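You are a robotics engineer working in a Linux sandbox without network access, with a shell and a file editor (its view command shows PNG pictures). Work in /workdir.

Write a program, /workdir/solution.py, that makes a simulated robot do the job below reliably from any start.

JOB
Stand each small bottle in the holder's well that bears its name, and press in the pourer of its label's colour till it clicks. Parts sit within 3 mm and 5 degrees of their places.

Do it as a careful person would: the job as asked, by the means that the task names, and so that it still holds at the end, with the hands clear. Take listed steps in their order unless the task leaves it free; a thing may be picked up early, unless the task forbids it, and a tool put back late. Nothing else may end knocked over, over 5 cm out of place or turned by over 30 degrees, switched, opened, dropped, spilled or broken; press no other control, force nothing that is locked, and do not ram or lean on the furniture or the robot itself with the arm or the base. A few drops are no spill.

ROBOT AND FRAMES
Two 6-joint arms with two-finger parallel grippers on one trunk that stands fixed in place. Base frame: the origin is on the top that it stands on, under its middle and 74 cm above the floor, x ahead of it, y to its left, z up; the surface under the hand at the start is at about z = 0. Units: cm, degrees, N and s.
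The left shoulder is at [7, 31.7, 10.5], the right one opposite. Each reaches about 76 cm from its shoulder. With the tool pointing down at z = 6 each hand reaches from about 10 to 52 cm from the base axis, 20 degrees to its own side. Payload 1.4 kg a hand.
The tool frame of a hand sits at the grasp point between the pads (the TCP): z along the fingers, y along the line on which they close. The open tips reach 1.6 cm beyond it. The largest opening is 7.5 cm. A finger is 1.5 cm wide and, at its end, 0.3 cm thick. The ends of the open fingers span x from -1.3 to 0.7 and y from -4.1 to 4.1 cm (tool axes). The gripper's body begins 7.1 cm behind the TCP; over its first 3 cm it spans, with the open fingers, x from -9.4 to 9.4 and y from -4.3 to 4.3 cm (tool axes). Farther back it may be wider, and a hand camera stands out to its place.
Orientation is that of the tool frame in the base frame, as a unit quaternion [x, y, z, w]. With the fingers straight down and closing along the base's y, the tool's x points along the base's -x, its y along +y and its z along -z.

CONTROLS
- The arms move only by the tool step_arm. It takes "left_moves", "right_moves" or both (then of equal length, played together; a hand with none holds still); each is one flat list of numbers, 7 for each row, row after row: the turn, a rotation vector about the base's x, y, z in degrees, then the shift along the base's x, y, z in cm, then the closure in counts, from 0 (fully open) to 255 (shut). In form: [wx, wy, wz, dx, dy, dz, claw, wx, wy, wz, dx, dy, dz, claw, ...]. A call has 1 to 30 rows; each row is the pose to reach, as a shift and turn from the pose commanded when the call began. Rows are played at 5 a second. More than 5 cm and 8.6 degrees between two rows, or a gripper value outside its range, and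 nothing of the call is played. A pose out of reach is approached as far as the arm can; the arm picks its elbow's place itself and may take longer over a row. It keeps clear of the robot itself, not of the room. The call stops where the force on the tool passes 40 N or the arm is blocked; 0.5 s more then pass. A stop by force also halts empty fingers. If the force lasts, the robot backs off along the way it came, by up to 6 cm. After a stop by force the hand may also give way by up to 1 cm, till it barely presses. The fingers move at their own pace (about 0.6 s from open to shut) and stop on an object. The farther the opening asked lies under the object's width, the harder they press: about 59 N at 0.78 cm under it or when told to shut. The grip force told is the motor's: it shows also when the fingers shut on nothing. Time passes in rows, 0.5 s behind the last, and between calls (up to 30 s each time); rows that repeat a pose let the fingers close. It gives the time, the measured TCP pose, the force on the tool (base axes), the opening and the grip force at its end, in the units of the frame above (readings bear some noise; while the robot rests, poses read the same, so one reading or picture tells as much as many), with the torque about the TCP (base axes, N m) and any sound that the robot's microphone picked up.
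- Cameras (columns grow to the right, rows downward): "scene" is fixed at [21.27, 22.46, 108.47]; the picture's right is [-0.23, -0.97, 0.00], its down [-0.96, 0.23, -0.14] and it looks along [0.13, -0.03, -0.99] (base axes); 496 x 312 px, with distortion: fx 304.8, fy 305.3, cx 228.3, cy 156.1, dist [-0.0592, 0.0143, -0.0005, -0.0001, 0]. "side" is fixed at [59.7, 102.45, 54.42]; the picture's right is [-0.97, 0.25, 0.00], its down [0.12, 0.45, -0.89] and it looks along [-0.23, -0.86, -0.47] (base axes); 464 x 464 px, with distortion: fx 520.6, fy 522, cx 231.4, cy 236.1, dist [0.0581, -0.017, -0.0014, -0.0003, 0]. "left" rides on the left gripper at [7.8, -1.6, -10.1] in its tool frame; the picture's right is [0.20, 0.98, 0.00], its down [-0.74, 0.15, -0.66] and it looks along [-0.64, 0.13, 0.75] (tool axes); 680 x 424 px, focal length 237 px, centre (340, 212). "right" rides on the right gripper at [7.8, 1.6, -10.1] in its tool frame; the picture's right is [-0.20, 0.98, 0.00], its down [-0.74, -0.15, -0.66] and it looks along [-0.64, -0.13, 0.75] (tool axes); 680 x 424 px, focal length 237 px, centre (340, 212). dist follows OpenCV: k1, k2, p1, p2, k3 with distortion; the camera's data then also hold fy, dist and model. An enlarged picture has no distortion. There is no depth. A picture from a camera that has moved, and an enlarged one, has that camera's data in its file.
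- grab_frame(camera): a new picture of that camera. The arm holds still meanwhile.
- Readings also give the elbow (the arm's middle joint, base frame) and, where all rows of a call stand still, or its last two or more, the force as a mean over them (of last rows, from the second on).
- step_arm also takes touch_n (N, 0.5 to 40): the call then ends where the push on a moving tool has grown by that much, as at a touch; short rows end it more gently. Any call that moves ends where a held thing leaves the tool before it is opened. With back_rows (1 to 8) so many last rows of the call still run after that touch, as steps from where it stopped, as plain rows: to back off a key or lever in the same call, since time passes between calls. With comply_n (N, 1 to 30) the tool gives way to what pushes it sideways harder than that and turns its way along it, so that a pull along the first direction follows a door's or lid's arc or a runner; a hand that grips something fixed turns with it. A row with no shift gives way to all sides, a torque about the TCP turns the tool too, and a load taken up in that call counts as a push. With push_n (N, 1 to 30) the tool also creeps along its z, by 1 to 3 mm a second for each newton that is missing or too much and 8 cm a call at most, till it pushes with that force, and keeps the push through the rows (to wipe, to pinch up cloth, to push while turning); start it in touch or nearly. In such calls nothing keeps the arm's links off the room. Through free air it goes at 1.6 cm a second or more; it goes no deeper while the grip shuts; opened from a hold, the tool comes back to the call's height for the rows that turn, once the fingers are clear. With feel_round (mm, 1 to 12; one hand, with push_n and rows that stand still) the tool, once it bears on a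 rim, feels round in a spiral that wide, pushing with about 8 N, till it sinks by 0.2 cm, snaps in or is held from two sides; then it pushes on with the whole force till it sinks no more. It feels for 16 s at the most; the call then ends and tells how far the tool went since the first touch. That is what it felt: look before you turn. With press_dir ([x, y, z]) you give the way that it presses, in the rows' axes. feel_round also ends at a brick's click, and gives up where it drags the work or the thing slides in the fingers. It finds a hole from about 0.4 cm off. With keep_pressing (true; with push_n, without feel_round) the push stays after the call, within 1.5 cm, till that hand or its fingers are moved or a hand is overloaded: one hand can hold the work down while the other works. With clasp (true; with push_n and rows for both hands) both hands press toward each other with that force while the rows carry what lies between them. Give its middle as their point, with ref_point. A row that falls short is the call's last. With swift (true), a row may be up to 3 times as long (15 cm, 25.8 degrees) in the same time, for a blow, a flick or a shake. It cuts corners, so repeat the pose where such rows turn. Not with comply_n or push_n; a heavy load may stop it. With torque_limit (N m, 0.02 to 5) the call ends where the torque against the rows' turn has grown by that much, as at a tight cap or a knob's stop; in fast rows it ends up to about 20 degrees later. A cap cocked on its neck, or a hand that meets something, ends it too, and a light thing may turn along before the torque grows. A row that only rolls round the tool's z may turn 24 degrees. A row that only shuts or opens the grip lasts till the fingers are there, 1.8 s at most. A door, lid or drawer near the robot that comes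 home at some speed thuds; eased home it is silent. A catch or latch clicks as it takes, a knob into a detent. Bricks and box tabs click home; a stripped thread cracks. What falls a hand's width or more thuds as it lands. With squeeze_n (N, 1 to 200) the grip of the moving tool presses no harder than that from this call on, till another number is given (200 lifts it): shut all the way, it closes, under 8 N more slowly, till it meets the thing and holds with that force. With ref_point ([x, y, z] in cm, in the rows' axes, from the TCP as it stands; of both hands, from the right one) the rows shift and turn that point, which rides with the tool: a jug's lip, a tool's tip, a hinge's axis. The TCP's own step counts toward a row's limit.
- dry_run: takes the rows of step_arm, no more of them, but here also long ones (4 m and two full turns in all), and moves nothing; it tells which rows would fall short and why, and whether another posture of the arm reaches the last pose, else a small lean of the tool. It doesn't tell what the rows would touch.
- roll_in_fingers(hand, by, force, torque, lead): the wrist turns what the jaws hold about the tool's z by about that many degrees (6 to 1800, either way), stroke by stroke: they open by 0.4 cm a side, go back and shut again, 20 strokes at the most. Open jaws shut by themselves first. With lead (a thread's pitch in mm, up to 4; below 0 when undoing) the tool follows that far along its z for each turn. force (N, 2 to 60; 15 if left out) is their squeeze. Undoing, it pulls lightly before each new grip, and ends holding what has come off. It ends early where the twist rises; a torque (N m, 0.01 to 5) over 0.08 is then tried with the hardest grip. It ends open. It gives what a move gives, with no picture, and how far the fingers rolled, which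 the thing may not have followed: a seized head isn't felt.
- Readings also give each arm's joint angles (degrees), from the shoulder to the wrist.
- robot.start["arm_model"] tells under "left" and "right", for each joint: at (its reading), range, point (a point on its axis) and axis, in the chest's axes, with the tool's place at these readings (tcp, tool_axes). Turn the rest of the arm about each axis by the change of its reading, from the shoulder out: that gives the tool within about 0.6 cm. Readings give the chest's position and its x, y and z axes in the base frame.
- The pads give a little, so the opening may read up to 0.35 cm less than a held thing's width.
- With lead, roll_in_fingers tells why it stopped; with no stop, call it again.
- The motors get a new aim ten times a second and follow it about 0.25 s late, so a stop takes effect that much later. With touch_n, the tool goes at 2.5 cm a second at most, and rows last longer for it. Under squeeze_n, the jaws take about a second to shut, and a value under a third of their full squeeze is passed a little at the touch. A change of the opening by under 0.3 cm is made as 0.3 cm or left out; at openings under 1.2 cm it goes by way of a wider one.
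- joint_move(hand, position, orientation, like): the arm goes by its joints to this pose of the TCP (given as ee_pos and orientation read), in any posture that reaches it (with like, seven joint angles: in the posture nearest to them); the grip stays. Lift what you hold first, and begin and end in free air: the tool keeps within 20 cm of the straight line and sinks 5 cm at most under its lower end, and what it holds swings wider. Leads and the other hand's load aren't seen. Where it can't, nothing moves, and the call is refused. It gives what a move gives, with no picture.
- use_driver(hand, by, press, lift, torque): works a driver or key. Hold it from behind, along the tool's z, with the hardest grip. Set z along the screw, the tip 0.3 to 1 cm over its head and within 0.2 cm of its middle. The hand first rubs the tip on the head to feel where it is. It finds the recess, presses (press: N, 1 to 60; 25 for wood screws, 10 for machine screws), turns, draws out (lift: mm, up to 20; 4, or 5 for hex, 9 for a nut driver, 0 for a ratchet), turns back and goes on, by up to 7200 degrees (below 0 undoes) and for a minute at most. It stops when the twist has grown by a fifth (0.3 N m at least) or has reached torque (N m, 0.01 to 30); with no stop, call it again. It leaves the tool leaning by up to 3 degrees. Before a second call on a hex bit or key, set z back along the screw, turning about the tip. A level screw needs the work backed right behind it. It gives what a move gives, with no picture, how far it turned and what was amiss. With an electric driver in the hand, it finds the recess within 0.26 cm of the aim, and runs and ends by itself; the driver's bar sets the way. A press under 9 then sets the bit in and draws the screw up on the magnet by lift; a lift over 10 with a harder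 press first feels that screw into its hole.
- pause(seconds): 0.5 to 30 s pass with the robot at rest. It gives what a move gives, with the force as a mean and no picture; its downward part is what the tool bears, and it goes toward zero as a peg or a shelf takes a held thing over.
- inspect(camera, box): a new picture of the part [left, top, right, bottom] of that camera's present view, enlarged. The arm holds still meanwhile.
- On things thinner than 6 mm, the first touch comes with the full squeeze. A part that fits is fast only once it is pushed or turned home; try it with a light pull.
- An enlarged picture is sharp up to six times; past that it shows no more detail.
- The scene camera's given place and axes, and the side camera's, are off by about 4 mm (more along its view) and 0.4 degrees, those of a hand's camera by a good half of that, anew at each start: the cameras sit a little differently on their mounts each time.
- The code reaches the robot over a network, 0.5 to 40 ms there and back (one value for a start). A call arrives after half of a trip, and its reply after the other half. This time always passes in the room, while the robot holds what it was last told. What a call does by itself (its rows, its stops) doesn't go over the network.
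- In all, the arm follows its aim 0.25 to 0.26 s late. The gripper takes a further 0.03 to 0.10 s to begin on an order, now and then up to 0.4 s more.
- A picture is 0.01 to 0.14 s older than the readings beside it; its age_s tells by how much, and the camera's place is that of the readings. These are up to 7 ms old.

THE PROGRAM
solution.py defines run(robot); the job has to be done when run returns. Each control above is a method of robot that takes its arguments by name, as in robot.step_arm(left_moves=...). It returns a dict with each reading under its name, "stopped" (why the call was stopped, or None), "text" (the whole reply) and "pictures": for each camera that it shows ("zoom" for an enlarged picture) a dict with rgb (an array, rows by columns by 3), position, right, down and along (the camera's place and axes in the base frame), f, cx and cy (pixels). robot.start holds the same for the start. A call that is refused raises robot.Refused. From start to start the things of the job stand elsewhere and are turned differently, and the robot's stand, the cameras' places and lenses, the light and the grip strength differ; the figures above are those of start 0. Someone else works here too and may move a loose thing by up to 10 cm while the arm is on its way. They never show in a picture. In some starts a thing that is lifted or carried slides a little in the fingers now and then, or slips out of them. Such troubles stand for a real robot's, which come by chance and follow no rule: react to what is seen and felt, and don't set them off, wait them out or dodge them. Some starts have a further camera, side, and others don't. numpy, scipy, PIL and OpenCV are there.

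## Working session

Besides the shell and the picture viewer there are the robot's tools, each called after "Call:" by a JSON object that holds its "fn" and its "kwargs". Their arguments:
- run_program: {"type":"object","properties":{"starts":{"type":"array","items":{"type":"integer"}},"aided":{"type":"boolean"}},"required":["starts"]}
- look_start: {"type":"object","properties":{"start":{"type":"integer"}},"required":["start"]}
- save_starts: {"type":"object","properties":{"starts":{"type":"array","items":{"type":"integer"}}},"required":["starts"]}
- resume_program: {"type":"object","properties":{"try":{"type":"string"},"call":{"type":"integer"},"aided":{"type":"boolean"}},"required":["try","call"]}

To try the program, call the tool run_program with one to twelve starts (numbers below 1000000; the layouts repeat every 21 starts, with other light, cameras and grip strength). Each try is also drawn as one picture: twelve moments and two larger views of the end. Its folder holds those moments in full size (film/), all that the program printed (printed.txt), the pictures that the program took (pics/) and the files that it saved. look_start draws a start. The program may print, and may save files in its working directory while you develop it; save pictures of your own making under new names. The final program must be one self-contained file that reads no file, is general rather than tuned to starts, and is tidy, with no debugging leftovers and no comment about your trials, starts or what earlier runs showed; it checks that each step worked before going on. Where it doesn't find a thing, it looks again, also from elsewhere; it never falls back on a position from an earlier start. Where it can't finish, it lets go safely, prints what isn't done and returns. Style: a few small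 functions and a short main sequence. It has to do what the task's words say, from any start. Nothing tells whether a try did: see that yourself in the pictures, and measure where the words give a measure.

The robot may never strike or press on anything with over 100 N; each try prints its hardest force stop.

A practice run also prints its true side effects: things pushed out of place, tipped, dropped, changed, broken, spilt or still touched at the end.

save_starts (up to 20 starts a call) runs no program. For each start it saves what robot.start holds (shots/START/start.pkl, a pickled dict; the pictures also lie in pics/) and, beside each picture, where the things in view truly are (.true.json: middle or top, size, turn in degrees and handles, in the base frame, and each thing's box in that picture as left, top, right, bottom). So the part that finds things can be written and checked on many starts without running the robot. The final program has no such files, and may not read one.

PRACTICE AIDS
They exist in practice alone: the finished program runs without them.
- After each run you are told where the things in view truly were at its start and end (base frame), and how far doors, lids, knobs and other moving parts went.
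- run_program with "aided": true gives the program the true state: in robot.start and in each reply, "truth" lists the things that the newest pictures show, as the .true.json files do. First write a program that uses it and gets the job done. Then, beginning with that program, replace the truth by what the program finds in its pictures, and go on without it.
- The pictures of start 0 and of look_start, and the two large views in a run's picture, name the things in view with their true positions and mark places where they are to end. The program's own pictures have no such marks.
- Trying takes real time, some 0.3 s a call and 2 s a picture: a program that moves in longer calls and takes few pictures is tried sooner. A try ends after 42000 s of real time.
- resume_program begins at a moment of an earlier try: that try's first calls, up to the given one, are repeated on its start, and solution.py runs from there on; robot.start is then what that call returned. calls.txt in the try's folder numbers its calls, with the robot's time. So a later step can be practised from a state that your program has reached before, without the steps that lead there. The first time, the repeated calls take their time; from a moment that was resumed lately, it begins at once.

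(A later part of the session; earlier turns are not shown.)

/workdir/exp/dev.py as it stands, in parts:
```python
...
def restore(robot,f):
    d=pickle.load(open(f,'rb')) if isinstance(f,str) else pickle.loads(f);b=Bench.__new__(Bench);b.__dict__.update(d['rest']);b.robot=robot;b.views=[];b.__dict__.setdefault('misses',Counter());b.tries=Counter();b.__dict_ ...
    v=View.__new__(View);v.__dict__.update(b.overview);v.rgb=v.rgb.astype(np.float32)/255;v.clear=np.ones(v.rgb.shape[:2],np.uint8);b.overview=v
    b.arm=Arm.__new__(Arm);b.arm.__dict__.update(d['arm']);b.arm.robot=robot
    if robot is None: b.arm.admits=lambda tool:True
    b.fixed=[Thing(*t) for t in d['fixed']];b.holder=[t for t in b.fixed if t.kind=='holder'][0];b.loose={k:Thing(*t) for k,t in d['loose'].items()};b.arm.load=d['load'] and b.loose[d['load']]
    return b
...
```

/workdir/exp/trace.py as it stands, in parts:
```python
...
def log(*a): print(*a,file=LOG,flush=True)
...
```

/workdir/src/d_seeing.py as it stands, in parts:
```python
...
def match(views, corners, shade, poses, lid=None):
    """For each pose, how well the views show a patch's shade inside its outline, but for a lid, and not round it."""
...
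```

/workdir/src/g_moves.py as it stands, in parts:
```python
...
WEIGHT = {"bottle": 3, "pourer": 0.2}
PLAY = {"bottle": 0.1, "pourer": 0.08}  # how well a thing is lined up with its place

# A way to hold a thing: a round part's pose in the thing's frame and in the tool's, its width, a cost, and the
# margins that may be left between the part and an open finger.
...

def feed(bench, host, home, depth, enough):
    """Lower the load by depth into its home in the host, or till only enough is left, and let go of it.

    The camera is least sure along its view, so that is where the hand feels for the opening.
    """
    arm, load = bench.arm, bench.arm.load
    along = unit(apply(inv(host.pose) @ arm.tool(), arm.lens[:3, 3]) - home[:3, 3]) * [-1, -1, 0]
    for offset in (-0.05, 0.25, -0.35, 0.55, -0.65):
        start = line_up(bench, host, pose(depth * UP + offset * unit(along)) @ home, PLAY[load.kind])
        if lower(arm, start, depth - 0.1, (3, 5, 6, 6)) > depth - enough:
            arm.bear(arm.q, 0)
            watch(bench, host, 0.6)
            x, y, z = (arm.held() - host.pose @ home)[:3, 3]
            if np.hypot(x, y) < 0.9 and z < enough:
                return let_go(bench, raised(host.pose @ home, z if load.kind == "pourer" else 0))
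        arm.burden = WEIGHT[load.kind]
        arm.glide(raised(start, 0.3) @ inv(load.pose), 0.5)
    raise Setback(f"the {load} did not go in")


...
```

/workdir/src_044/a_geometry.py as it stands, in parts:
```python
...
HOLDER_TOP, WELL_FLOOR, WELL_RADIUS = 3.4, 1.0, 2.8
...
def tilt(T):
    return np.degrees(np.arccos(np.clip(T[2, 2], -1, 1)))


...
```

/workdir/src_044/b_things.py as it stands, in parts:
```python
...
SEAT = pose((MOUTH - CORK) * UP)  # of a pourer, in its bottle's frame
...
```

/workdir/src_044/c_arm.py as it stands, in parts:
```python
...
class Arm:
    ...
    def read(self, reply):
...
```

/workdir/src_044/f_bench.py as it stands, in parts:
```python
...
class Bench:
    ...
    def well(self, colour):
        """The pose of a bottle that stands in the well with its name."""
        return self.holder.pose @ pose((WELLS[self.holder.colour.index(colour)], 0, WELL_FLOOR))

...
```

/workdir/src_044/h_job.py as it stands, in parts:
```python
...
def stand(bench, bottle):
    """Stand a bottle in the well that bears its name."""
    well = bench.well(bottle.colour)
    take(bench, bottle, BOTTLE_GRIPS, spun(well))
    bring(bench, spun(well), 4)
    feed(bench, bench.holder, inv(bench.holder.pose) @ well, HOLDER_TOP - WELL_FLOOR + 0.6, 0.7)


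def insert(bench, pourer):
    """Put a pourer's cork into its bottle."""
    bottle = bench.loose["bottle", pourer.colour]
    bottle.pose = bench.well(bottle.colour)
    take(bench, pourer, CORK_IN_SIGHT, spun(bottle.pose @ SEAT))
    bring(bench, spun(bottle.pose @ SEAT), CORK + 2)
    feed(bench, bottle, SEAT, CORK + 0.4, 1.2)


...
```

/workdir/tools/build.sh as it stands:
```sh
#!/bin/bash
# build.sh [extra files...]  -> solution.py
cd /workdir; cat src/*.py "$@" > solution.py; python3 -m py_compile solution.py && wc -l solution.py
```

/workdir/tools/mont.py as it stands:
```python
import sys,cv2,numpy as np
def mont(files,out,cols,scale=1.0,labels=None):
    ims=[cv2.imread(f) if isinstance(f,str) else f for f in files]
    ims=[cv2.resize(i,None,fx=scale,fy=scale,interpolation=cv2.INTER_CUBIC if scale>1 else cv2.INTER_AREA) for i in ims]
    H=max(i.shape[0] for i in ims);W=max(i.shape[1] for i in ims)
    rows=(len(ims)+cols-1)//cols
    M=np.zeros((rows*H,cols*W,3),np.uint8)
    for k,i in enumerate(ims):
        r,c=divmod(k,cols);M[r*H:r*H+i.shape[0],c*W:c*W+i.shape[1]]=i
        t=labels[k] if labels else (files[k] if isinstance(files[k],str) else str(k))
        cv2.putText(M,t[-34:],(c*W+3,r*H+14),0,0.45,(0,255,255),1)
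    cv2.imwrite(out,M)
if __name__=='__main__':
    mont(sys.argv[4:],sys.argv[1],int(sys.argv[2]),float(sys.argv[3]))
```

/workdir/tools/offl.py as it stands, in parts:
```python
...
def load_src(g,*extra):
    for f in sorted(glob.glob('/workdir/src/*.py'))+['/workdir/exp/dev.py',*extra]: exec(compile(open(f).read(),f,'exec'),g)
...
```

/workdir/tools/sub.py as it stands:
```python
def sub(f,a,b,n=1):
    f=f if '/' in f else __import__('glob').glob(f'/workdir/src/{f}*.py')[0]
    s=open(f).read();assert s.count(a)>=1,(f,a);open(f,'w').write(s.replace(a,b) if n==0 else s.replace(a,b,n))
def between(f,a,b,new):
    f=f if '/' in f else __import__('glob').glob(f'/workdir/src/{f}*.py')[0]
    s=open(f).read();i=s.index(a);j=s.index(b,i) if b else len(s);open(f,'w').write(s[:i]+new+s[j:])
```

View /workdir/runs/049_start162/film.png

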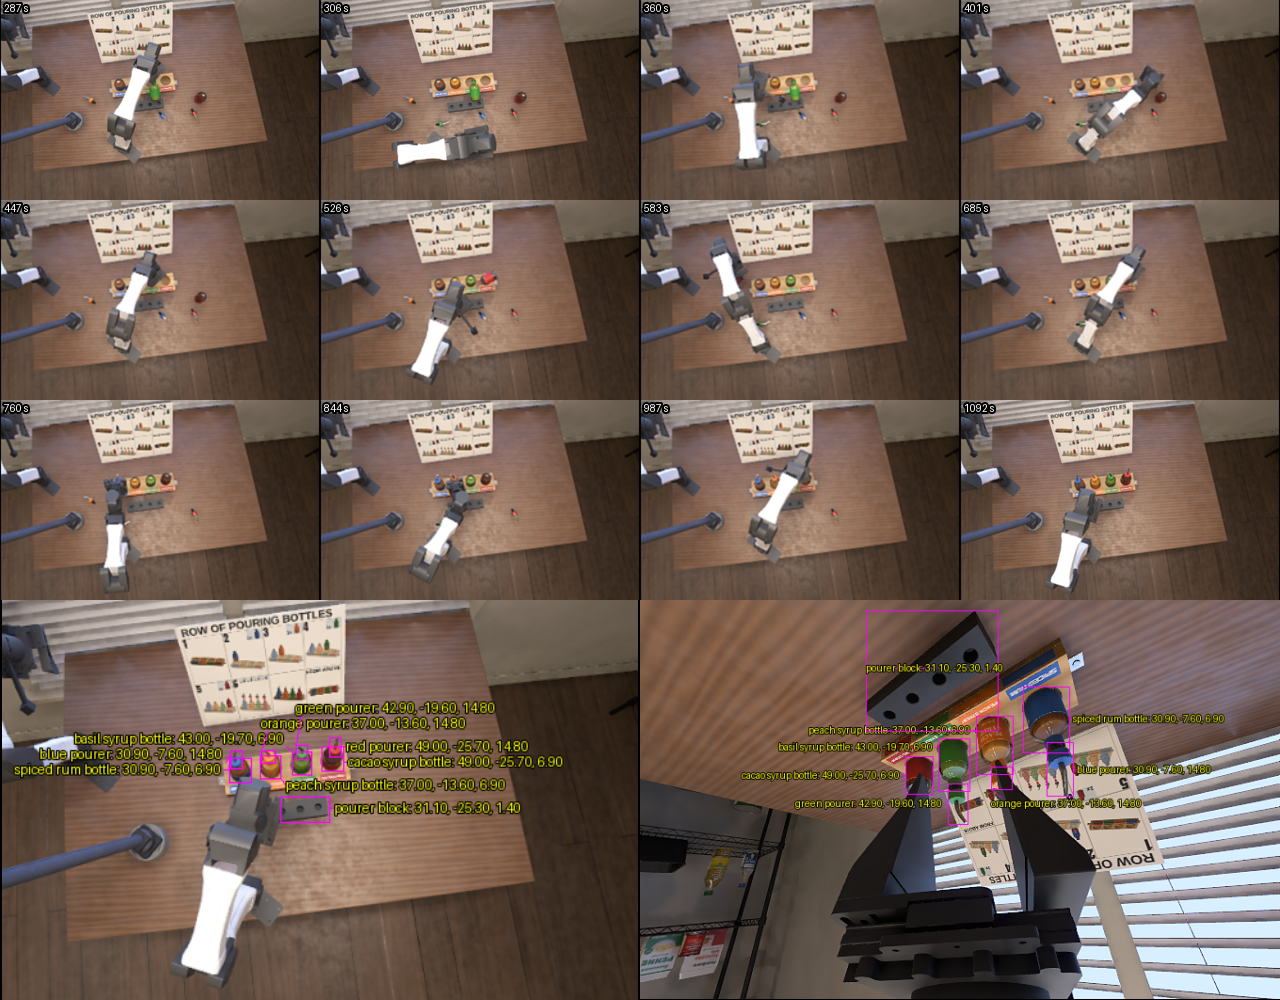

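```bash
cd /workdir; python3 - <<'E'
import glob,os,json
r='runs/045_start169'
fs=sorted(glob.glob(r+'/pics/*.png'),key=lambda s:int(os.path.basename(s).split('_')[0]))
calls=[l.split() for l in open(r+'/calls.txt')]
pc=[c for c in calls if c[3] in('grab_frame','inspect')]
fs=[f for f in fs if not os.path.basename(f).startswith('000_')]
print(len(fs),len(pc))
# surveys begin with grab + two inspects
for i in range(len(pc)-2):
    if pc[i][3]=='grab_frame' and pc[i+1][3]==pc[i+2][3]=='inspect': print(pc[i][:2],os.path.basename(fs[i]),[os.path.basename(f) for f in fs[i-2:i]])
E
```

```text
273 273
['5', '10.7'] 006_scene.png []
['21', '34.1'] 025_right.png ['020_right.png', '023_right.png']
['31', '47.0'] 038_right.png ['033_right.png', '035_right.png']
['88', '143.3'] 107_right.png ['094_right.png', '095_zoom.png']
['98', '156.2'] 118_right.png ['113_right.png', '116_right.png']
['714', '960.8'] 768_right.png ['746_right.png', '747_zoom.png']
['724', '974.0'] 778_right.png ['774_right.png', '776_right.png']
['762', '1030.1'] 817_right.png ['795_right.png', '796_zoom.png']
['772', '1043.3'] 827_right.png ['823_right.png', '825_right.png']
['805', '1100.2'] 861_right.png ['846_right.png', '847_zoom.png']
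['815', '1113.2'] 871_right.png ['867_right.png', '869_right.png']
```

View /workdir/runs/045_start169/film.png

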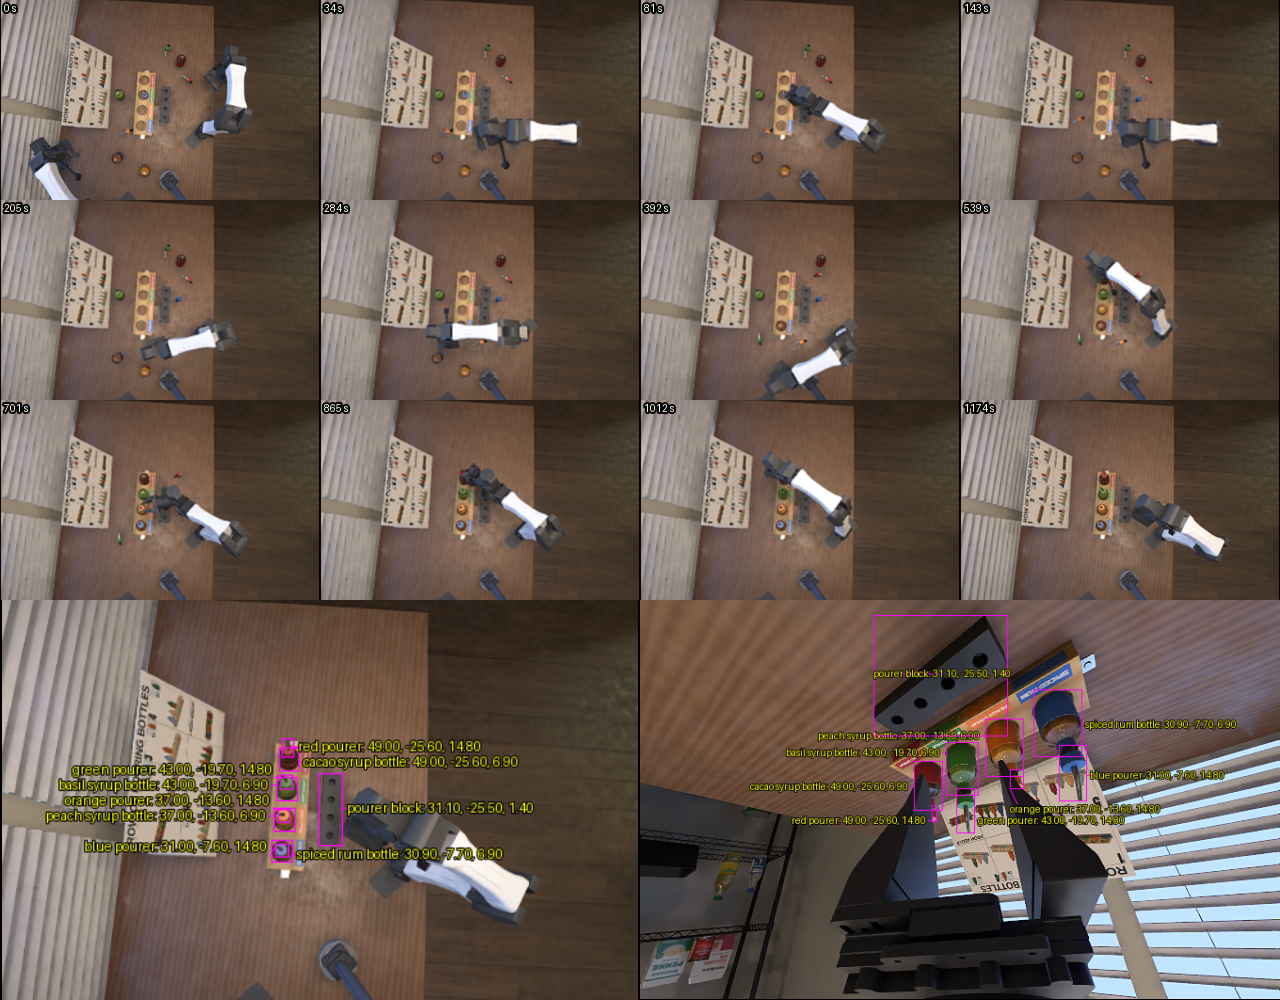

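```bash
cd /workdir; r=runs/045_start169; sed -n 670,860p $r/calls.txt | awk '{printf "%s:%s:%s ", $1,$2,substr($4,1,2)}'; echo; ls $r/pics/*zoom.png | awk -F'[/_]' '$5>=715' | sort -t/ -k4 -n| xargs -n1 basename | tr '\n' ' '; f=$(ls $r/pics/*zoom.png | awk -F'[/_]' '($5>=715 && $5<=750) || ($5>=785 && $5<=800) || ($5>=835 && $5<=850) || $5>=878' | head -16); python3 tools/mont.py v/m.jpg 4 0.6 $f
```

```text
670:900.0:st 671:902.0:st 672:904.1:st 673:906.2:st 674:908.4:st 675:909.7:st 676:911.1:st 677:912.2:st 678:913.4:st 679:915.1:st 680:915.2:gr 681:915.2:in 682:916.5:st 683:918.2:st 684:920.4:st 685:920.4:gr 686:920.5:in 687:922.4:st 688:925.1:st 689:925.2:gr 690:925.2:in 691:927.1:st 692:929.2:st 693:929.3:gr 694:929.3:in 695:931.6:st 696:933.7:st 697:936.1:st 698:937.8:st 699:940.2:st 700:941.5:st 701:942.7:st 702:943.8:st 703:945.0:st 704:946.1:st 705:947.3:st 706:948.4:st 707:949.6:st 708:950.8:st 709:951.9:st 710:953.7:st 711:955.4:st 712:957.1:st 713:960.8:st 714:960.8:gr 715:960.9:in 716:961.0:in 717:964.5:st 718:964.5:gr 719:968.0:st 720:968.1:gr 721:970.2:st 722:970.2:gr 723:974.0:st 724:974.0:gr 725:974.1:in 726:974.2:in 727:976.2:st 728:976.3:gr 729:978.4:st 730:978.4:gr 731:980.8:st 732:980.8:gr 733:985.1:st 734:988.3:st 735:988.4:gr 736:988.4:in 737:990.2:st 738:992.4:st 739:994.3:st 740:996.5:st 741:996.5:gr 742:996.5:in 743:998.9:st 744:1000.8:st 745:1002.9:st 746:1004.9:st 747:1007.2:st 748:1009.0:st 749:1011.8:st 750:1013.1:st 751:1014.2:st 752:1015.4:st 753:1016.5:st 754:1017.7:st 755:1018.8:st 756:1020.0:st 757:1021.2:st 758:1022.9:st 759:1024.7:st 760:1026.2:st 761:1030.1:st 762:1030.1:gr 763:1030.2:in 764:1030.3:in 765:1033.8:st 766:1033.8:gr 767:1037.3:st 768:1037.3:gr 769:1039.6:st 770:1039.6:gr 771:1043.3:st 772:1043.3:gr 773:1043.5:in 774:1043.5:in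 775:1045.5:st 776:1045.6:gr 777:1047.7:st 778:1047.7:gr 779:1050.0:st 780:1050.1:gr 781:1054.1:st 782:1060.7:st 783:1061.5:st 784:1061.5:gr 785:1061.6:in 786:1063.8:st 787:1066.3:st 788:1068.5:st 789:1070.4:st 790:1070.5:gr 791:1070.5:in 792:1074.1:st 793:1076.4:st 794:1078.8:st 795:1080.9:st 796:1083.2:st 797:1085.4:st 798:1087.3:st 799:1089.3:st 800:1090.8:st 801:1092.8:st 802:1094.3:st 803:1096.1:st 804:1100.1:st 805:1100.2:gr 806:1100.3:in 807:1100.3:in 808:1103.8:st 809:1103.8:gr 810:1107.3:st 811:1107.3:gr 812:1109.5:st 813:1109.5:gr 814:1113.2:st 815:1113.2:gr 816:1113.3:in 817:1113.4:in 818:1115.4:st 819:1115.5:gr 820:1117.6:st 821:1117.6:gr 822:1119.9:st 823:1120.0:gr 824:1124.2:st 825:1129.5:st 826:1129.6:gr 827:1129.6:in 828:1131.5:st 829:1134.0:st 830:1136.2:st 831:1138.1:st 832:1138.2:gr 833:1138.2:in 834:1140.5:st 835:1142.6:st 836:1144.6:st 837:1146.7:st 838:1149.3:st 839:1151.4:st 840:1153.4:st 841:1155.3:st 842:1157.1:st 843:1159.0:st 844:1160.4:st 845:1161.5:st 846:1162.7:st 847:1163.8:st 848:1165.5:st 849:1166.9:st 850:1168.7:st 851:1170.8:st 852:1170.8:gr 853:1170.9:in 854:1173.9:st 
716_zoom.png 721_zoom.png 734_zoom.png 739_zoom.png 743_zoom.png 747_zoom.png 769_zoom.png 770_zoom.png 779_zoom.png 780_zoom.png 790_zoom.png 796_zoom.png 818_zoom.png 819_zoom.png 828_zoom.png 829_zoom.png 840_zoom.png 847_zoom.png 862_zoom.png 863_zoom.png 872_zoom.png 873_zoom.png 884_zoom.png 890_zoom.png 910_zoom.png 
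```

View /workdir/v/m.jpg

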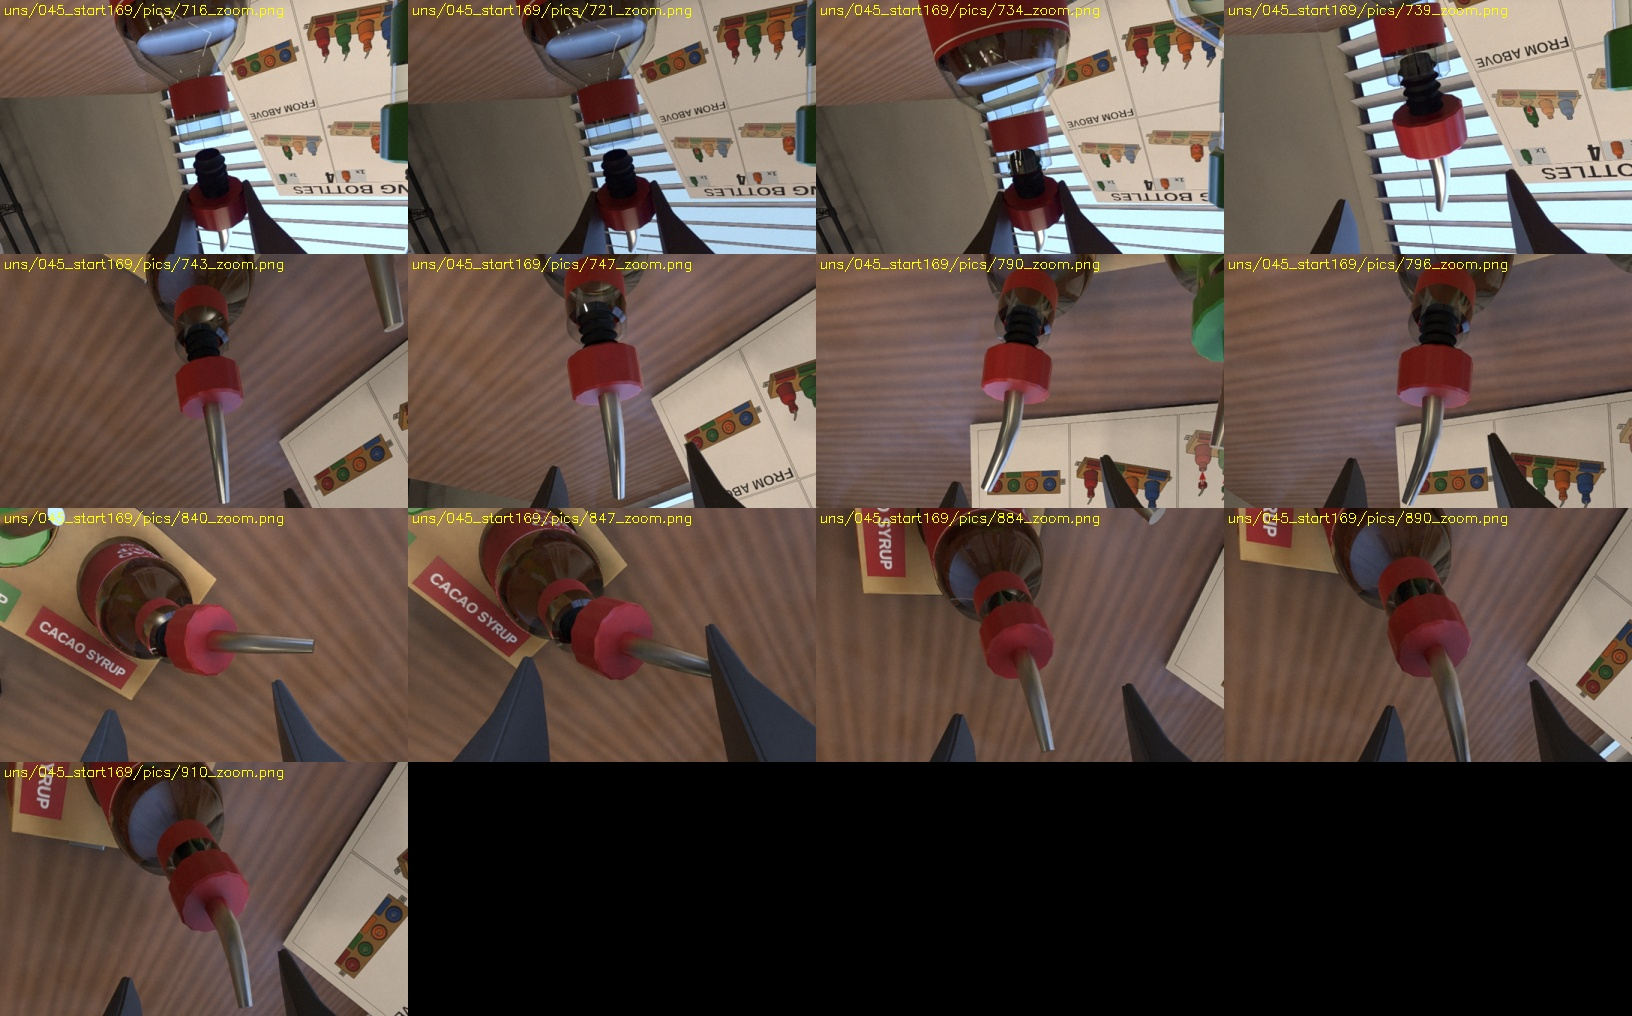

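```bash
cd /workdir; cat > exp/t84.py <<'E'
from tools.offl import *
import re
load_src(globals());G=globals()
rows=[]
for run in sorted(glob.glob('runs/04[0-469]_*')):
    L=open(run+'/log.txt').read().split('\n')
    for i,l in enumerate(L):
        m=re.match(r'>> press (\w+) pourer',l)
        if not m: continue
        n=int(L[i+1].split()[1]);b=restore(None,f'{run}/state{n}.pkl');p=b.loose['pourer',m.group(1)]
        seat=b.well(p.colour)@SEAT;d=(p.pose-seat)[:3,3]
        j=next(k for k in range(i,len(L)) if re.match(r'(<<|!!) press',L[k]))
        seg=L[i:j];k=next((k for k,x in enumerate(seg) if 'snap' in x),None)
        k0=next((k for k,x in enumerate(seg) if x.startswith('<< reach_for')),0)
        rows.append((run[5:],p.colour,d[2],norm(d[:2]),tilt(p.pose),None if k is None else k-k0-2,L[j][:40]))
A=np.array([r[2:5] for r in rows]);print(len(rows));print(np.percentile(A,[0,5,25,50,75,95,100],axis=0))
print(Counter(r[5] for r in rows))
for r in rows:
    if r[5] is None or r[5]>6 or r[2]>1.15 or r[4]>7: print(r[0],r[1],np.round(r[2:5],2),r[5],r[6])
E
python3 - < exp/t84.py; awk '/>> press/{buf=""} {buf=buf "\n" $0} /!! press/{print buf}' runs/041_start119/log.txt | cut -c1-200
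```

```text
240
[[-0.13  0.02  0.08]
 [-0.04  0.04  0.49]
 [ 0.11  0.1   1.08]
 [ 0.15  0.14  1.64]
 [ 0.19  0.2   3.1 ]
 [ 0.25  0.43  7.67]
 [ 1.3   0.65  9.74]]
Counter({4: 150, 5: 58, 3: 28, None: 3, 6: 1})
040_start101 orange [-0.11  0.55  9.53] 4 << press 22.6s 
040_start105 green [-0.07  0.29  9.74] 4 << press 25.8s 
040_start105 red [-0.12  0.43  9.27] 4 << press 26.5s 
040_start107 orange [-0.07  0.52  8.56] 4 << press 24.5s 
041_start105 green [-0.04  0.24  8.59] 4 << press 34.6s 
041_start105 red [-0.08  0.44  7.76] 5 << press 31.3s 
041_start119 green [1.2  0.06 2.35] None !! press the arm was stopped: stopped in
041_start119 green [1.3  0.43 0.54] None !! press the arm was stopped: stopped in
042_start126 orange [-0.07  0.48  7.67] 4 << press 23.8s 
043_start126 green [-0.11  0.5   8.25] None !! press the arm was stopped: stopped in
043_start126 green [-0.03  0.34  7.82] 4 << press 26.9s 
043_start147 orange [-0.11  0.65  9.45] 4 << press 23.8s 
043_start147 red [-0.11  0.42  7.75] 3 << press 23.6s 
044_start126 green [-0.07  0.43  7.78] 5 << press 26.2s 
044_start156 orange [-0.13  0.54  9.16] 4 << press 23.6s 

>> press green pourer
saved 564 press
>> reach_for green pourer
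565 t=938.9 n5 held [ 36.77 -20.93  16.98] aim-q [ 0.42 -0.32  0.5   1.12 -0.44 -0.54] F [ 1.37 -0.32  0.57] op 3.44 
566 t=942.9 n10 held [ 40.   -20.34  23.69] aim-q [-0.24  0.97 -1.17  1.05  0.36  0.53] F [-3.   0.3 -2. ] op 3.44 
 look d100 hand [-0.21  0.06 -0.07 -0.04 -0.07 -0.01] | h 5.4  | bg [0.45 0.3 ]  | pg [0.61 0.1 ] [ 0.03 -0.16  0.74 -1.2   1.74 -0.  ]
569 t=946.6 n5 held [ 39.63 -20.23  23.7 ] aim-q [-0.22  0.91 -1.05  0.84  0.38  0.53] F [-2.26 -0.09 -2.2 ] op 3.44 
570 t=948.8 n7 held [ 41.91 -19.6   21.43] aim-q [ 0.43  1.22 -1.08 -0.77 -0.66 -0.67] F [-1.3 -1.5 -1.2] op 3.44 
 look d101 hand [ 0.16 -0.21 -0.    0.36 -0.2  -0.21] | h 5.1  | bg [0.44 0.3 ]  | pg [0.62 0.09] [ 0.05 -0.05 -0.1  -1.    1.05  0.03]
573 t=951.9 n8 held [ 42.02 -19.49  20.98] aim-q [ 0.3   0.8  -0.78  0.54  0.26  0.68] F [-3.3 -0.3 -2.1] op 3.44 
574 t=954.4 n9 held [ 42.9  -19.42  18.69] aim-q [ 0.31  1.14  0.52 -0.61 -0.86  0.48] F [0.  0.8 0.9] op 3.44 
<< reach_for 16.2s (1.2, 3.6)
575 t=956.4 n5 held [ 42.94 -19.48  18.55] aim-q [ 0.32  0.94  0.51 -0.62 -0.65  0.48] F [-0.4  -0.36  0.94] op 1.44 
576 t=958.9 n9 held [ 42.88 -19.45  17.18] aim-q [ 0.56  0.2   1.89 -0.44 -0.76 -0.58] F [1.9 0.3 6.1] op 1.44 
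577 t=960.4 n4 held [ 42.8  -19.49  16.91] aim-q [ 0.31  2.86  2.45  1.98 -0.13 -0.02] F [ 0.09  0.34 11.82] op 1.44 
578 t=961.8 n3 held [ 42.78 -19.45  16.84] aim-q [ 0.29  3.92  3.15  3.34 -0.07 -0.09] F [-0.76 -0.36 14.96] op 1.44 
579 t=963.1 n3 held [ 42.72 -19.41  16.77] aim-q [ 0.22  4.95  3.94  4.52  0.07 -0.15] F [-0.81 -0.16 16.4 ] op 1.44 
580 t=964.4 n3 held [ 42.58 -19.52  16.53] aim-q [ 0.35  5.97  4.4   5.67  0.2  -0.23] F [-0.88 -0.08 20.61] op 1.44 
581 t=965.8 n3 held [ 42.51 -19.49  16.1 ] aim-q [ 0.24  6.57  5.    6.91  0.42 -0.28] F [-0.57  0.15 24.05] op 1.44 
582 t=967.1 n3 held [ 42.48 -19.5   15.99] aim-q [ 0.29  7.52  5.81  8.09  0.51 -0.35] F [-2.05 -0.41 26.23] op 1.44 
583 t=968.4 n3 held [ 42.45 -19.46  15.93] aim-q [ 0.2   8.53  6.62  9.33  0.69 -0.42] F [-1.87 -0.65 29.65] op 1.44 
584 t=969.7 n3 held [ 42.4  -19.44  15.89] aim-q [ 0.21  9.54  7.47 10.47  0.76 -0.38] F [-2.01 -0.76 32.65] op 1.44 
585 t=971.1 n3 held [ 42.81 -19.47  16.99] aim-q [0. 0. 0. 0. 0. 0.] F [-1.55 -0.05 36.25] op 1.44 {'stopped': 'stopped in row 3 (right hand): the arm was blocked (hand on something outside); the comm
!! press the arm was stopped: stopped in row 3 (right hand): the arm was blocked (hand on something outside); the commanded pose is now the measured one

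>> press green pourer
saved 609 press
>> reach_for green pourer
610 t=1013.9 n5 held [ 29.64 -15.76  22.79] aim-q [-2.34  1.13 -4.51  0.98  3.35  2.77] F [-1.07 -1.02 -1.76] op 3.44 {'stops so far': 1}
611 t=1018.5 n18 held [ 40.04 -18.94  22.83] aim-q [-0.12  0.85 -3.42  1.05 -0.26 -0.96] F [-2.9 -0.4 -2.2] op 3.44 {'stops so far': 1}
 look d110 hand [-0.15  0.02 -0.11  0.29 -0.46  0.07] | h 5.8  | bg [0.44 0.27]  | pg [0.76 0.16] [-0.25 -0.14 -0.21 -1.74  6.54 -0.  ]
614 t=1021.2 n5 held [ 39.89 -18.91  22.73] aim-q [-0.06  0.86 -3.41  1.05 -0.38 -0.85] F [-2.86 -0.54 -2.34] op 3.44 {'stops so far': 1}
615 t=1023.9 n9 held [ 41.76 -19.22  18.75] aim-q [-0.51 -2.32  0.05 -1.5   0.05  0.76] F [3.2 0.5 2.1] op 3.44 {'stops so far': 1}
616 t=1026.2 n8 held [ 41.68 -19.4   19.23] aim-q [-0.43 -1.83 -0.69 -1.14 -0.86 -0.68] F [2.  0.9 1. ] op 3.44 {'stops so far': 1}
617 t=1028.3 n7 held [ 42.01 -19.43  19.94] aim-q [-0.32 -1.87 -0.64 -1.17 -1.1  -0.48] F [2.  1.2 1.8] op 3.44 {'stops so far': 1}
 look d111 hand [-0.01  0.06 -0.05  0.01 -0.03  0.08] | h 4.5  | bg [0.39 0.38]  | pg [0.72 0.3 ] [-0.28 -0.21 -0.05 -4.35  5.88  0.  ]
620 t=1032.4 n13 held [ 42.19 -19.26  18.71] aim-q [-0.3   0.27 -2.3   0.6   0.37  0.65] F [-1.7 -0.2 -1.5] op 3.44 {'stops so far': 1}
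621 t=1034.8 n8 held [ 42.48 -19.18  19.52] aim-q [-0.31 -1.81 -2.44  0.25  0.16  0.62] F [ 0.8  0.6 -0.8] op 3.44 {'stops so far': 1}
622 t=1037.2 n8 held [ 42.65 -19.19  20.  ] aim-q [-0.23 -1.76 -2.31 -0.86 -0.98 -0.61] F [0.4 0.5 0.5] op 3.44 {'stops so far': 1}
623 t=1039.9 n10 held [ 43.3  -19.21  17.38] aim-q [-0.21 -1.63 -1.26 -0.71 -0.77  0.68] F [3.3 1.4 1.8] op 3.44 {'stops so far': 1}
624 t=1042.3 n8 held [ 43.76 -19.02  16.93] aim-q [-0.19  0.06 -1.95 -0.53 -0.76 -0.6 ] F [-3.1 -1.4 -1.3] op 3.44 {'stops so far': 1}
625 t=1044.6 n8 held [ 43.76 -18.99  17.54] aim-q [-0.23 -1.94 -1.58 -0.6  -0.58 -0.21] F [ 2.  -0.5  0.1] op 3.44 {'stops so far': 1}
626 t=1046.9 n8 held [ 43.43 -19.1   17.66] aim-q [-0.21 -1.79 -1.57  0.74 -0.57 -0.22] F [ 2.   0.6 -0.2] op 3.44 {'stops so far': 1}
<< reach_for 24.5s (1.2, 5.2)
627 t=1048.8 n5 held [ 43.32 -19.11  17.67] aim-q [-0.24 -1.77 -1.54  0.46 -0.58 -0.21] F [1.42 0.56 0.3 ] op 1.44 {'stops so far': 1}
628 t=1051.1 n8 held [ 42.88 -19.27  16.97] aim-q [-0.45 -1.22  0.59 -0.32  0.53  0.8 ] F [2.5 1.2 3.9] op 1.44 {'stops so far': 1}
629 t=1052.6 n4 held [ 42.83 -19.36  16.78] aim-q [-0.78  1.77  1.49  2.   -0.37  0.19] F [ 0.22  1.29 11.36] op 1.44 {'stops so far': 1}
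630 t=1054.0 n3 held [ 42.84 -19.36  16.71] aim-q [-0.69  2.89  2.07  3.34 -0.42  0.13] F [-0.45  1.09 15.49] op 1.44 {'stops so far': 1}
631 t=1055.3 n3 held [ 42.81 -19.39  16.59] aim-q [-0.53  3.86  2.81  4.4  -0.58  0.07] F [-1.46  1.29 18.04] op 1.44 {'stops so far': 1}
632 t=1056.7 n3 held [ 42.64 -19.39  16.41] aim-q [-0.58  4.72  3.63  5.06 -0.45  0.02] F [-1.74  0.32 21.27] op 1.44 {'stops so far': 1}
633 t=1058.0 n3 held [ 42.6  -19.41  15.95] aim-q [-0.54  5.21  4.26  6.1  -0.38 -0.05] F [-1.2   0.67 24.37] op 1.44 {'stops so far': 1}
634 t=1059.3 n3 held [ 42.55 -19.41  15.86] aim-q [-0.56  6.24  4.97  7.18 -0.23 -0.11] F [-1.1   0.68 28.48] op 1.44 {'stops so far': 1}
635 t=1060.7 n3 held [ 42.55 -19.4   15.8 ] aim-q [-0.57  7.25  5.75  8.32 -0.09 -0.17] F [-0.59  0.55 32.36] op 1.44 {'stops so far': 1}
636 t=1062.0 n3 held [ 42.53 -19.39  15.7 ] aim-q [-0.54  8.18  6.55  9.37 -0.02 -0.23] F [-1.39  0.03 35.37] op 1.44 {'stops so far': 1}
637 t=1063.3 n3 held [ 42.89 -19.32  16.85] aim-q [0. 0. 0. 0. 0. 0.] F [-1.4  -0.22 37.34] op 1.44 {'stopped': 'stopped in row 3 (right hand): the arm was blocked (hand on something outside); the com
!! press the arm was stopped: stopped in row 3 (right hand): the arm was blocked (hand on something outside); the commanded pose is now the measured one
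```

```bash
cd /workdir; cat > exp/t85.py <<'E'
import glob,re,numpy as np
from collections import Counter
last=[];oth=[]
for run in sorted(glob.glob('runs/04[0-469]_*')):
    L=open(run+'/log.txt').read().split('\n')
    for i,l in enumerate(L):
        m=re.match(r'>> feed (\w+) bottle',l)
        if not m: continue
        j=next(k for k in range(i,len(L)) if re.match(r'(<<|!!) feed',L[k]))
        g=[float(x.split()[-1]) for x in L[i:j] if x.startswith('<< lower')]
        if not g: continue
        k=next((k for k in range(i,j) if L[k].startswith('>> let_go')),None)
        z=float(re.search(r'held \[(.*?)\]',L[k+1]).group(1).split()[2])-10.8 if k else np.nan
        last.append((g[-1],z));oth+=g[:-1]
        if len(g)>1 or g[-1]<1.9: print(run[5:],m.group(1),np.round(g,2),round(z,2),L[j][:30])
A=np.array(last);print(np.nanpercentile(A,[0,1,5,25,50,75,95,100],axis=0).round(2))
E
python3 - < exp/t85.py; awk '/>> feed green bottle/{f=1} f{print} /<< feed/{f=0}' runs/041_start119/log.txt | cut -c1-200 | tail -32;  grep -a "^==\|^!!\|^>> set_aside\|^>> stand\|^>> turn\|^>> insert\|^>> press\|^>> back" runs/041_start119/log.txt | cut -c1-100 | tail -22
```

```text
040_start105 blue [-0.49  0.64  0.06  1.17  0.67] nan !! feed the blue pourer did no
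040_start106 orange [0.67 0.57 2.34] 0.17 << feed 69.4s 
<< lower 24.0s 1.375578416114637
536 t=891.1 n7 held [ 42.77 -19.57  12.04] aim-q [ 0.01 -0.05  0.25  0.07  0.06 -0.18] F [-0.53 -0.46 -0.02] op 2.85 
 look d095 hand [ 0.06  0.05 -0.03  0.05  0.03  0.06] | h 1.6  | pg [0.56 0.37] [ 0.02 -0.02 -0.01  0.07  0.03 -0.16] | bg [0.92 1.  ] [-0.01  0.01 -0.    0.06 -0.04 -0.  ]
539 t=896.2 n9 held [ 42.36 -19.56  13.34] aim-q [-0.33 -0.83 -1.15  0.9   0.45 -0.18] F [-0.4  0.9 -1.8] op 2.85 
>> line_up green bottle
 look d096 hand [-0.02  0.09  0.02 -0.05 -0.    0.03] | h 1.3  | pg [0.56 0.37] [-0.   -0.02 -0.    0.06  0.02 -0.16] | bg [0.42 0.86] [ 0.   -0.01 -0.    0.09  0.02 -0.  ]
542 t=900.5 n8 held [ 42.84 -19.75  13.18] aim-q [-0.17  0.21 -0.89 -1.44 -0.56 -0.18] F [-2.  -0.6 -1.1] op 2.85 
543 t=902.8 n8 held [ 42.52 -19.58  13.02] aim-q [-0.08 -0.74 -0.71 -0.06  0.16 -0.18] F [ 0.4  0.8 -2.6] op 2.85 
544 t=904.9 n7 held [ 42.66 -19.54  13.25] aim-q [ 0.08 -0.67 -0.7  -1.21 -0.26  0.5 ] F [ 1.4  0.  -0.8] op 2.85 
545 t=907.1 n7 held [ 42.69 -19.57  13.35] aim-q [ 0.12 -0.61 -0.64 -1.18 -0.24  0.71] F [ 0.3 -0.6 -1.5] op 2.85 
 look d097 hand [-0.05  0.02 -0.08  0.1   0.09  0.03] | h 1.2  | pg [0.57 0.37] [ 0.   -0.01 -0.01  0.04 -0.02 -0.11] | bg [0.25 0.84] [ 0.    0.01 -0.   -0.    0.02 -0.  ]
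<< line_up 17.3s 
>> lower
548 t=910.0 n7 held [ 42.67 -19.5   13.12] aim-q [ 0.05  0.87 -0.68 -1.01 -0.22  0.71] F [-1.3 -0.4 -0.3] op 2.85 
549 t=912.1 n7 held [ 42.71 -19.45  12.42] aim-q [-0.03  0.22 -0.59  0.36 -0.26  0.81] F [-1.1 -1.2 -0.6] op 2.85 
550 t=914.5 n8 held [ 42.74 -19.56  12.12] aim-q [ 0.13  0.37  0.81 -0.75 -0.91 -0.59] F [0.5 0.  1.2] op 2.85 
551 t=916.6 n7 held [ 42.71 -19.59  11.94] aim-q [ 0.18  0.89  0.64  0.64 -0.83 -0.29] F [-0.4 -0.3  0.9] op 2.85 
552 t=919.1 n9 held [ 43.07 -19.46  11.94] aim-q [ 0.18  0.86  1.41 -0.2  -0.83 -0.64] F [-0.6  0.8  2.6] op 2.85 
553 t=921.1 n6 held [ 43.   -19.38  11.89] aim-q [-0.01  0.25  0.05  6.22  0.27  0.56] F [0.26 0.81 1.9 ] op 2.85 
554 t=922.6 n4 held [ 42.89 -19.36  11.81] aim-q [-0.06  0.83  0.99  7.83  0.25  0.53] F [0.08 0.46 3.53] op 2.85 
555 t=923.9 n3 held [ 42.87 -19.39  11.78] aim-q [0.02 1.16 1.49 8.67 0.18 0.52] F [-1.1  0.   4.9] op 2.85 
556 t=925.3 n3 held [ 42.86 -19.38  11.78] aim-q [0.03 1.2  1.58 8.5  0.18 0.62] F [-0.19  0.5   5.5 ] op 2.85 
<< lower 17.3s 1.4053220048264095
557 t=927.8 n7 held [ 42.99 -19.44  11.99] aim-q [ 0.21 -0.07  0.14  0.02 -0.03 -0.17] F [-0.03  0.14 -0.08] op 2.85 
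 look d098 hand [-0.03 -0.01 -0.01 -0.04 -0.44  0.31] | h 1.6  | pg [0.56 0.4 ] [-0.   -0.01 -0.01  0.03 -0.07 -0.07] | bg [0.95 0.95] [ 0.07  0.02  0.02 -0.29  0.21 -0.  ]
>> let_go
560 t=930.1 n3 held [ 42.98 -19.48  11.99] aim-q [ 0.22 -0.11  0.05 -0.27 -0.17  0.04] F [-0.75  0.1  -0.66] op 2.85 
561 t=932.0 n5 held [ 42.29 -19.61  15.01] aim-q [ 0.22 -0.11  0.05 -0.27 -0.17  0.04] F [-0.64  0.18 -0.41] op 5.03 
562 t=934.4 n8 held [ 36.68 -20.66  17.  ] aim-q [ 0.62 -0.28  0.55  1.17 -1.03 -0.54] F [1.4 0.  0.4] op 5.03 
 look d099 hand [ 0.1  -0.2   0.06 -0.19  0.39 -0.33] | h 1.5  | bg [0.47 0.83]  | pg [0.49 0.67] [-0.12 -0.04  0.   -0.91  1.86  0.  ]
<< let_go 8.3s 
<< feed 95.9s 
>> set_aside red pourer
>> stand blue bottle
>> stand orange bottle
>> stand green bottle
>> stand red bottle
>> insert blue pourer
>> press blue pourer
>> insert orange pourer
>> press orange pourer
>> insert green pourer
>> press green pourer
!! press the arm was stopped: stopped in row 3 (right hand): the arm was blocked (hand on something 
>> back_out
== survey 29s | None block [ 30.6 -25.4  -0. ] 0 | blue bottle [30.5 -7.5  7. ] 0 | orange bottle [ 
>> press green pourer
!! press the arm was stopped: stopped in row 3 (right hand): the arm was blocked (hand on something 
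>> back_out
== survey 25s | None block [ 30.6 -25.4  -0. ] 0 | blue bottle [30.5 -7.5  7. ] 0 | orange bottle [ 
>> press green pourer
>> insert red pourer
>> press red pourer
== end 1921s 768 callsTraceback (most recent call last):
  File "<stdin>", line 9, in <module>
StopIteration
```

```bash
cd /workdir; sed -i "s/j=next(k for k in range(i,len(L)) if re.match(r'(<<|!!) feed',L\[k\]))/j=next((k for k in range(i,len(L)) if re.match(r'(<<|!!) feed',L[k])),len(L)-1)/" exp/t85.py; python3 - < exp/t85.py
```

```text
040_start105 blue [-0.49  0.64  0.06  1.17  0.67] nan !! feed the blue pourer did no
040_start106 orange [0.67 0.57 2.34] 0.17 << feed 69.4s 
041_start118 green [0.85 2.38] 0.16 << feed 81.1s 
041_start119 green [1.38 1.41] 1.19 << feed 95.9s 
041_start120 orange [0.44 2.03] 0.3 << feed 834.5s 
041_start121 green [0.14 0.18 2.12] 0.39 << feed 102.5s 
042_start126 green [1.05 1.2  0.55 1.06 0.35] nan !! feed the green pourer did n
042_start127 orange [0.66 2.3 ] 0.21 << feed 60.1s 
042_start132 orange [0.52 2.16] 0.24 << feed 61.3s 
044_start148 orange [0.7  0.78 0.59 1.25 0.62] nan !! feed the orange pourer did 
044_start156 orange [0.71 2.4 ] 0.16 << feed 98.0s 
046_start165 green [0.53 0.48 2.17] 0.16 << feed 87.8s 
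[[ 0.35 -0.12]
 [ 0.96  0.07]
 [ 2.13  0.11]
 [ 2.19  0.16]
 [ 2.26  0.18]
 [ 2.31  0.21]
 [ 2.38  0.26]
 [ 2.52  1.19]]
```

```bash
cd /workdir; python3 - <<'E'
import sys;sys.path.insert(0,'tools')
from sub import *
sub('g','''def feed(bench, host, home, depth, enough):
    """Lower the load by depth into its home in the host, or till only enough is left, and let go of it.
''','''def feed(bench, host, home, depth):
    """Lower the load by depth into its home in the host, and let go of it if it has got there.
''')
sub('g','> depth - enough:','> depth - SHORTFALL:')
sub('g','and z < enough:','and z < SHORTFALL:')
sub('g','''PLAY = {"bottle": 0.1, "pourer": 0.08}  # how well a thing is lined up with its place
''','''PLAY = {"bottle": 0.1, "pourer": 0.08}  # how well a thing is lined up with its place
SHORTFALL = 0.7  # a thing that stops farther than this from its home has caught on the rim
''')
sub('h','HOLDER_TOP - WELL_FLOOR + 0.6, 0.7)','HOLDER_TOP - WELL_FLOOR + 0.6)')
sub('h','CORK + 0.4, 1.2)','CORK + 0.4)')
E
awk 'length>120' src/*.py; tools/build.sh exp/dev.py exp/trace.py; rm -rf runs/040_*/pics runs/041_*/pics
```

```text
1642 solution.py
```

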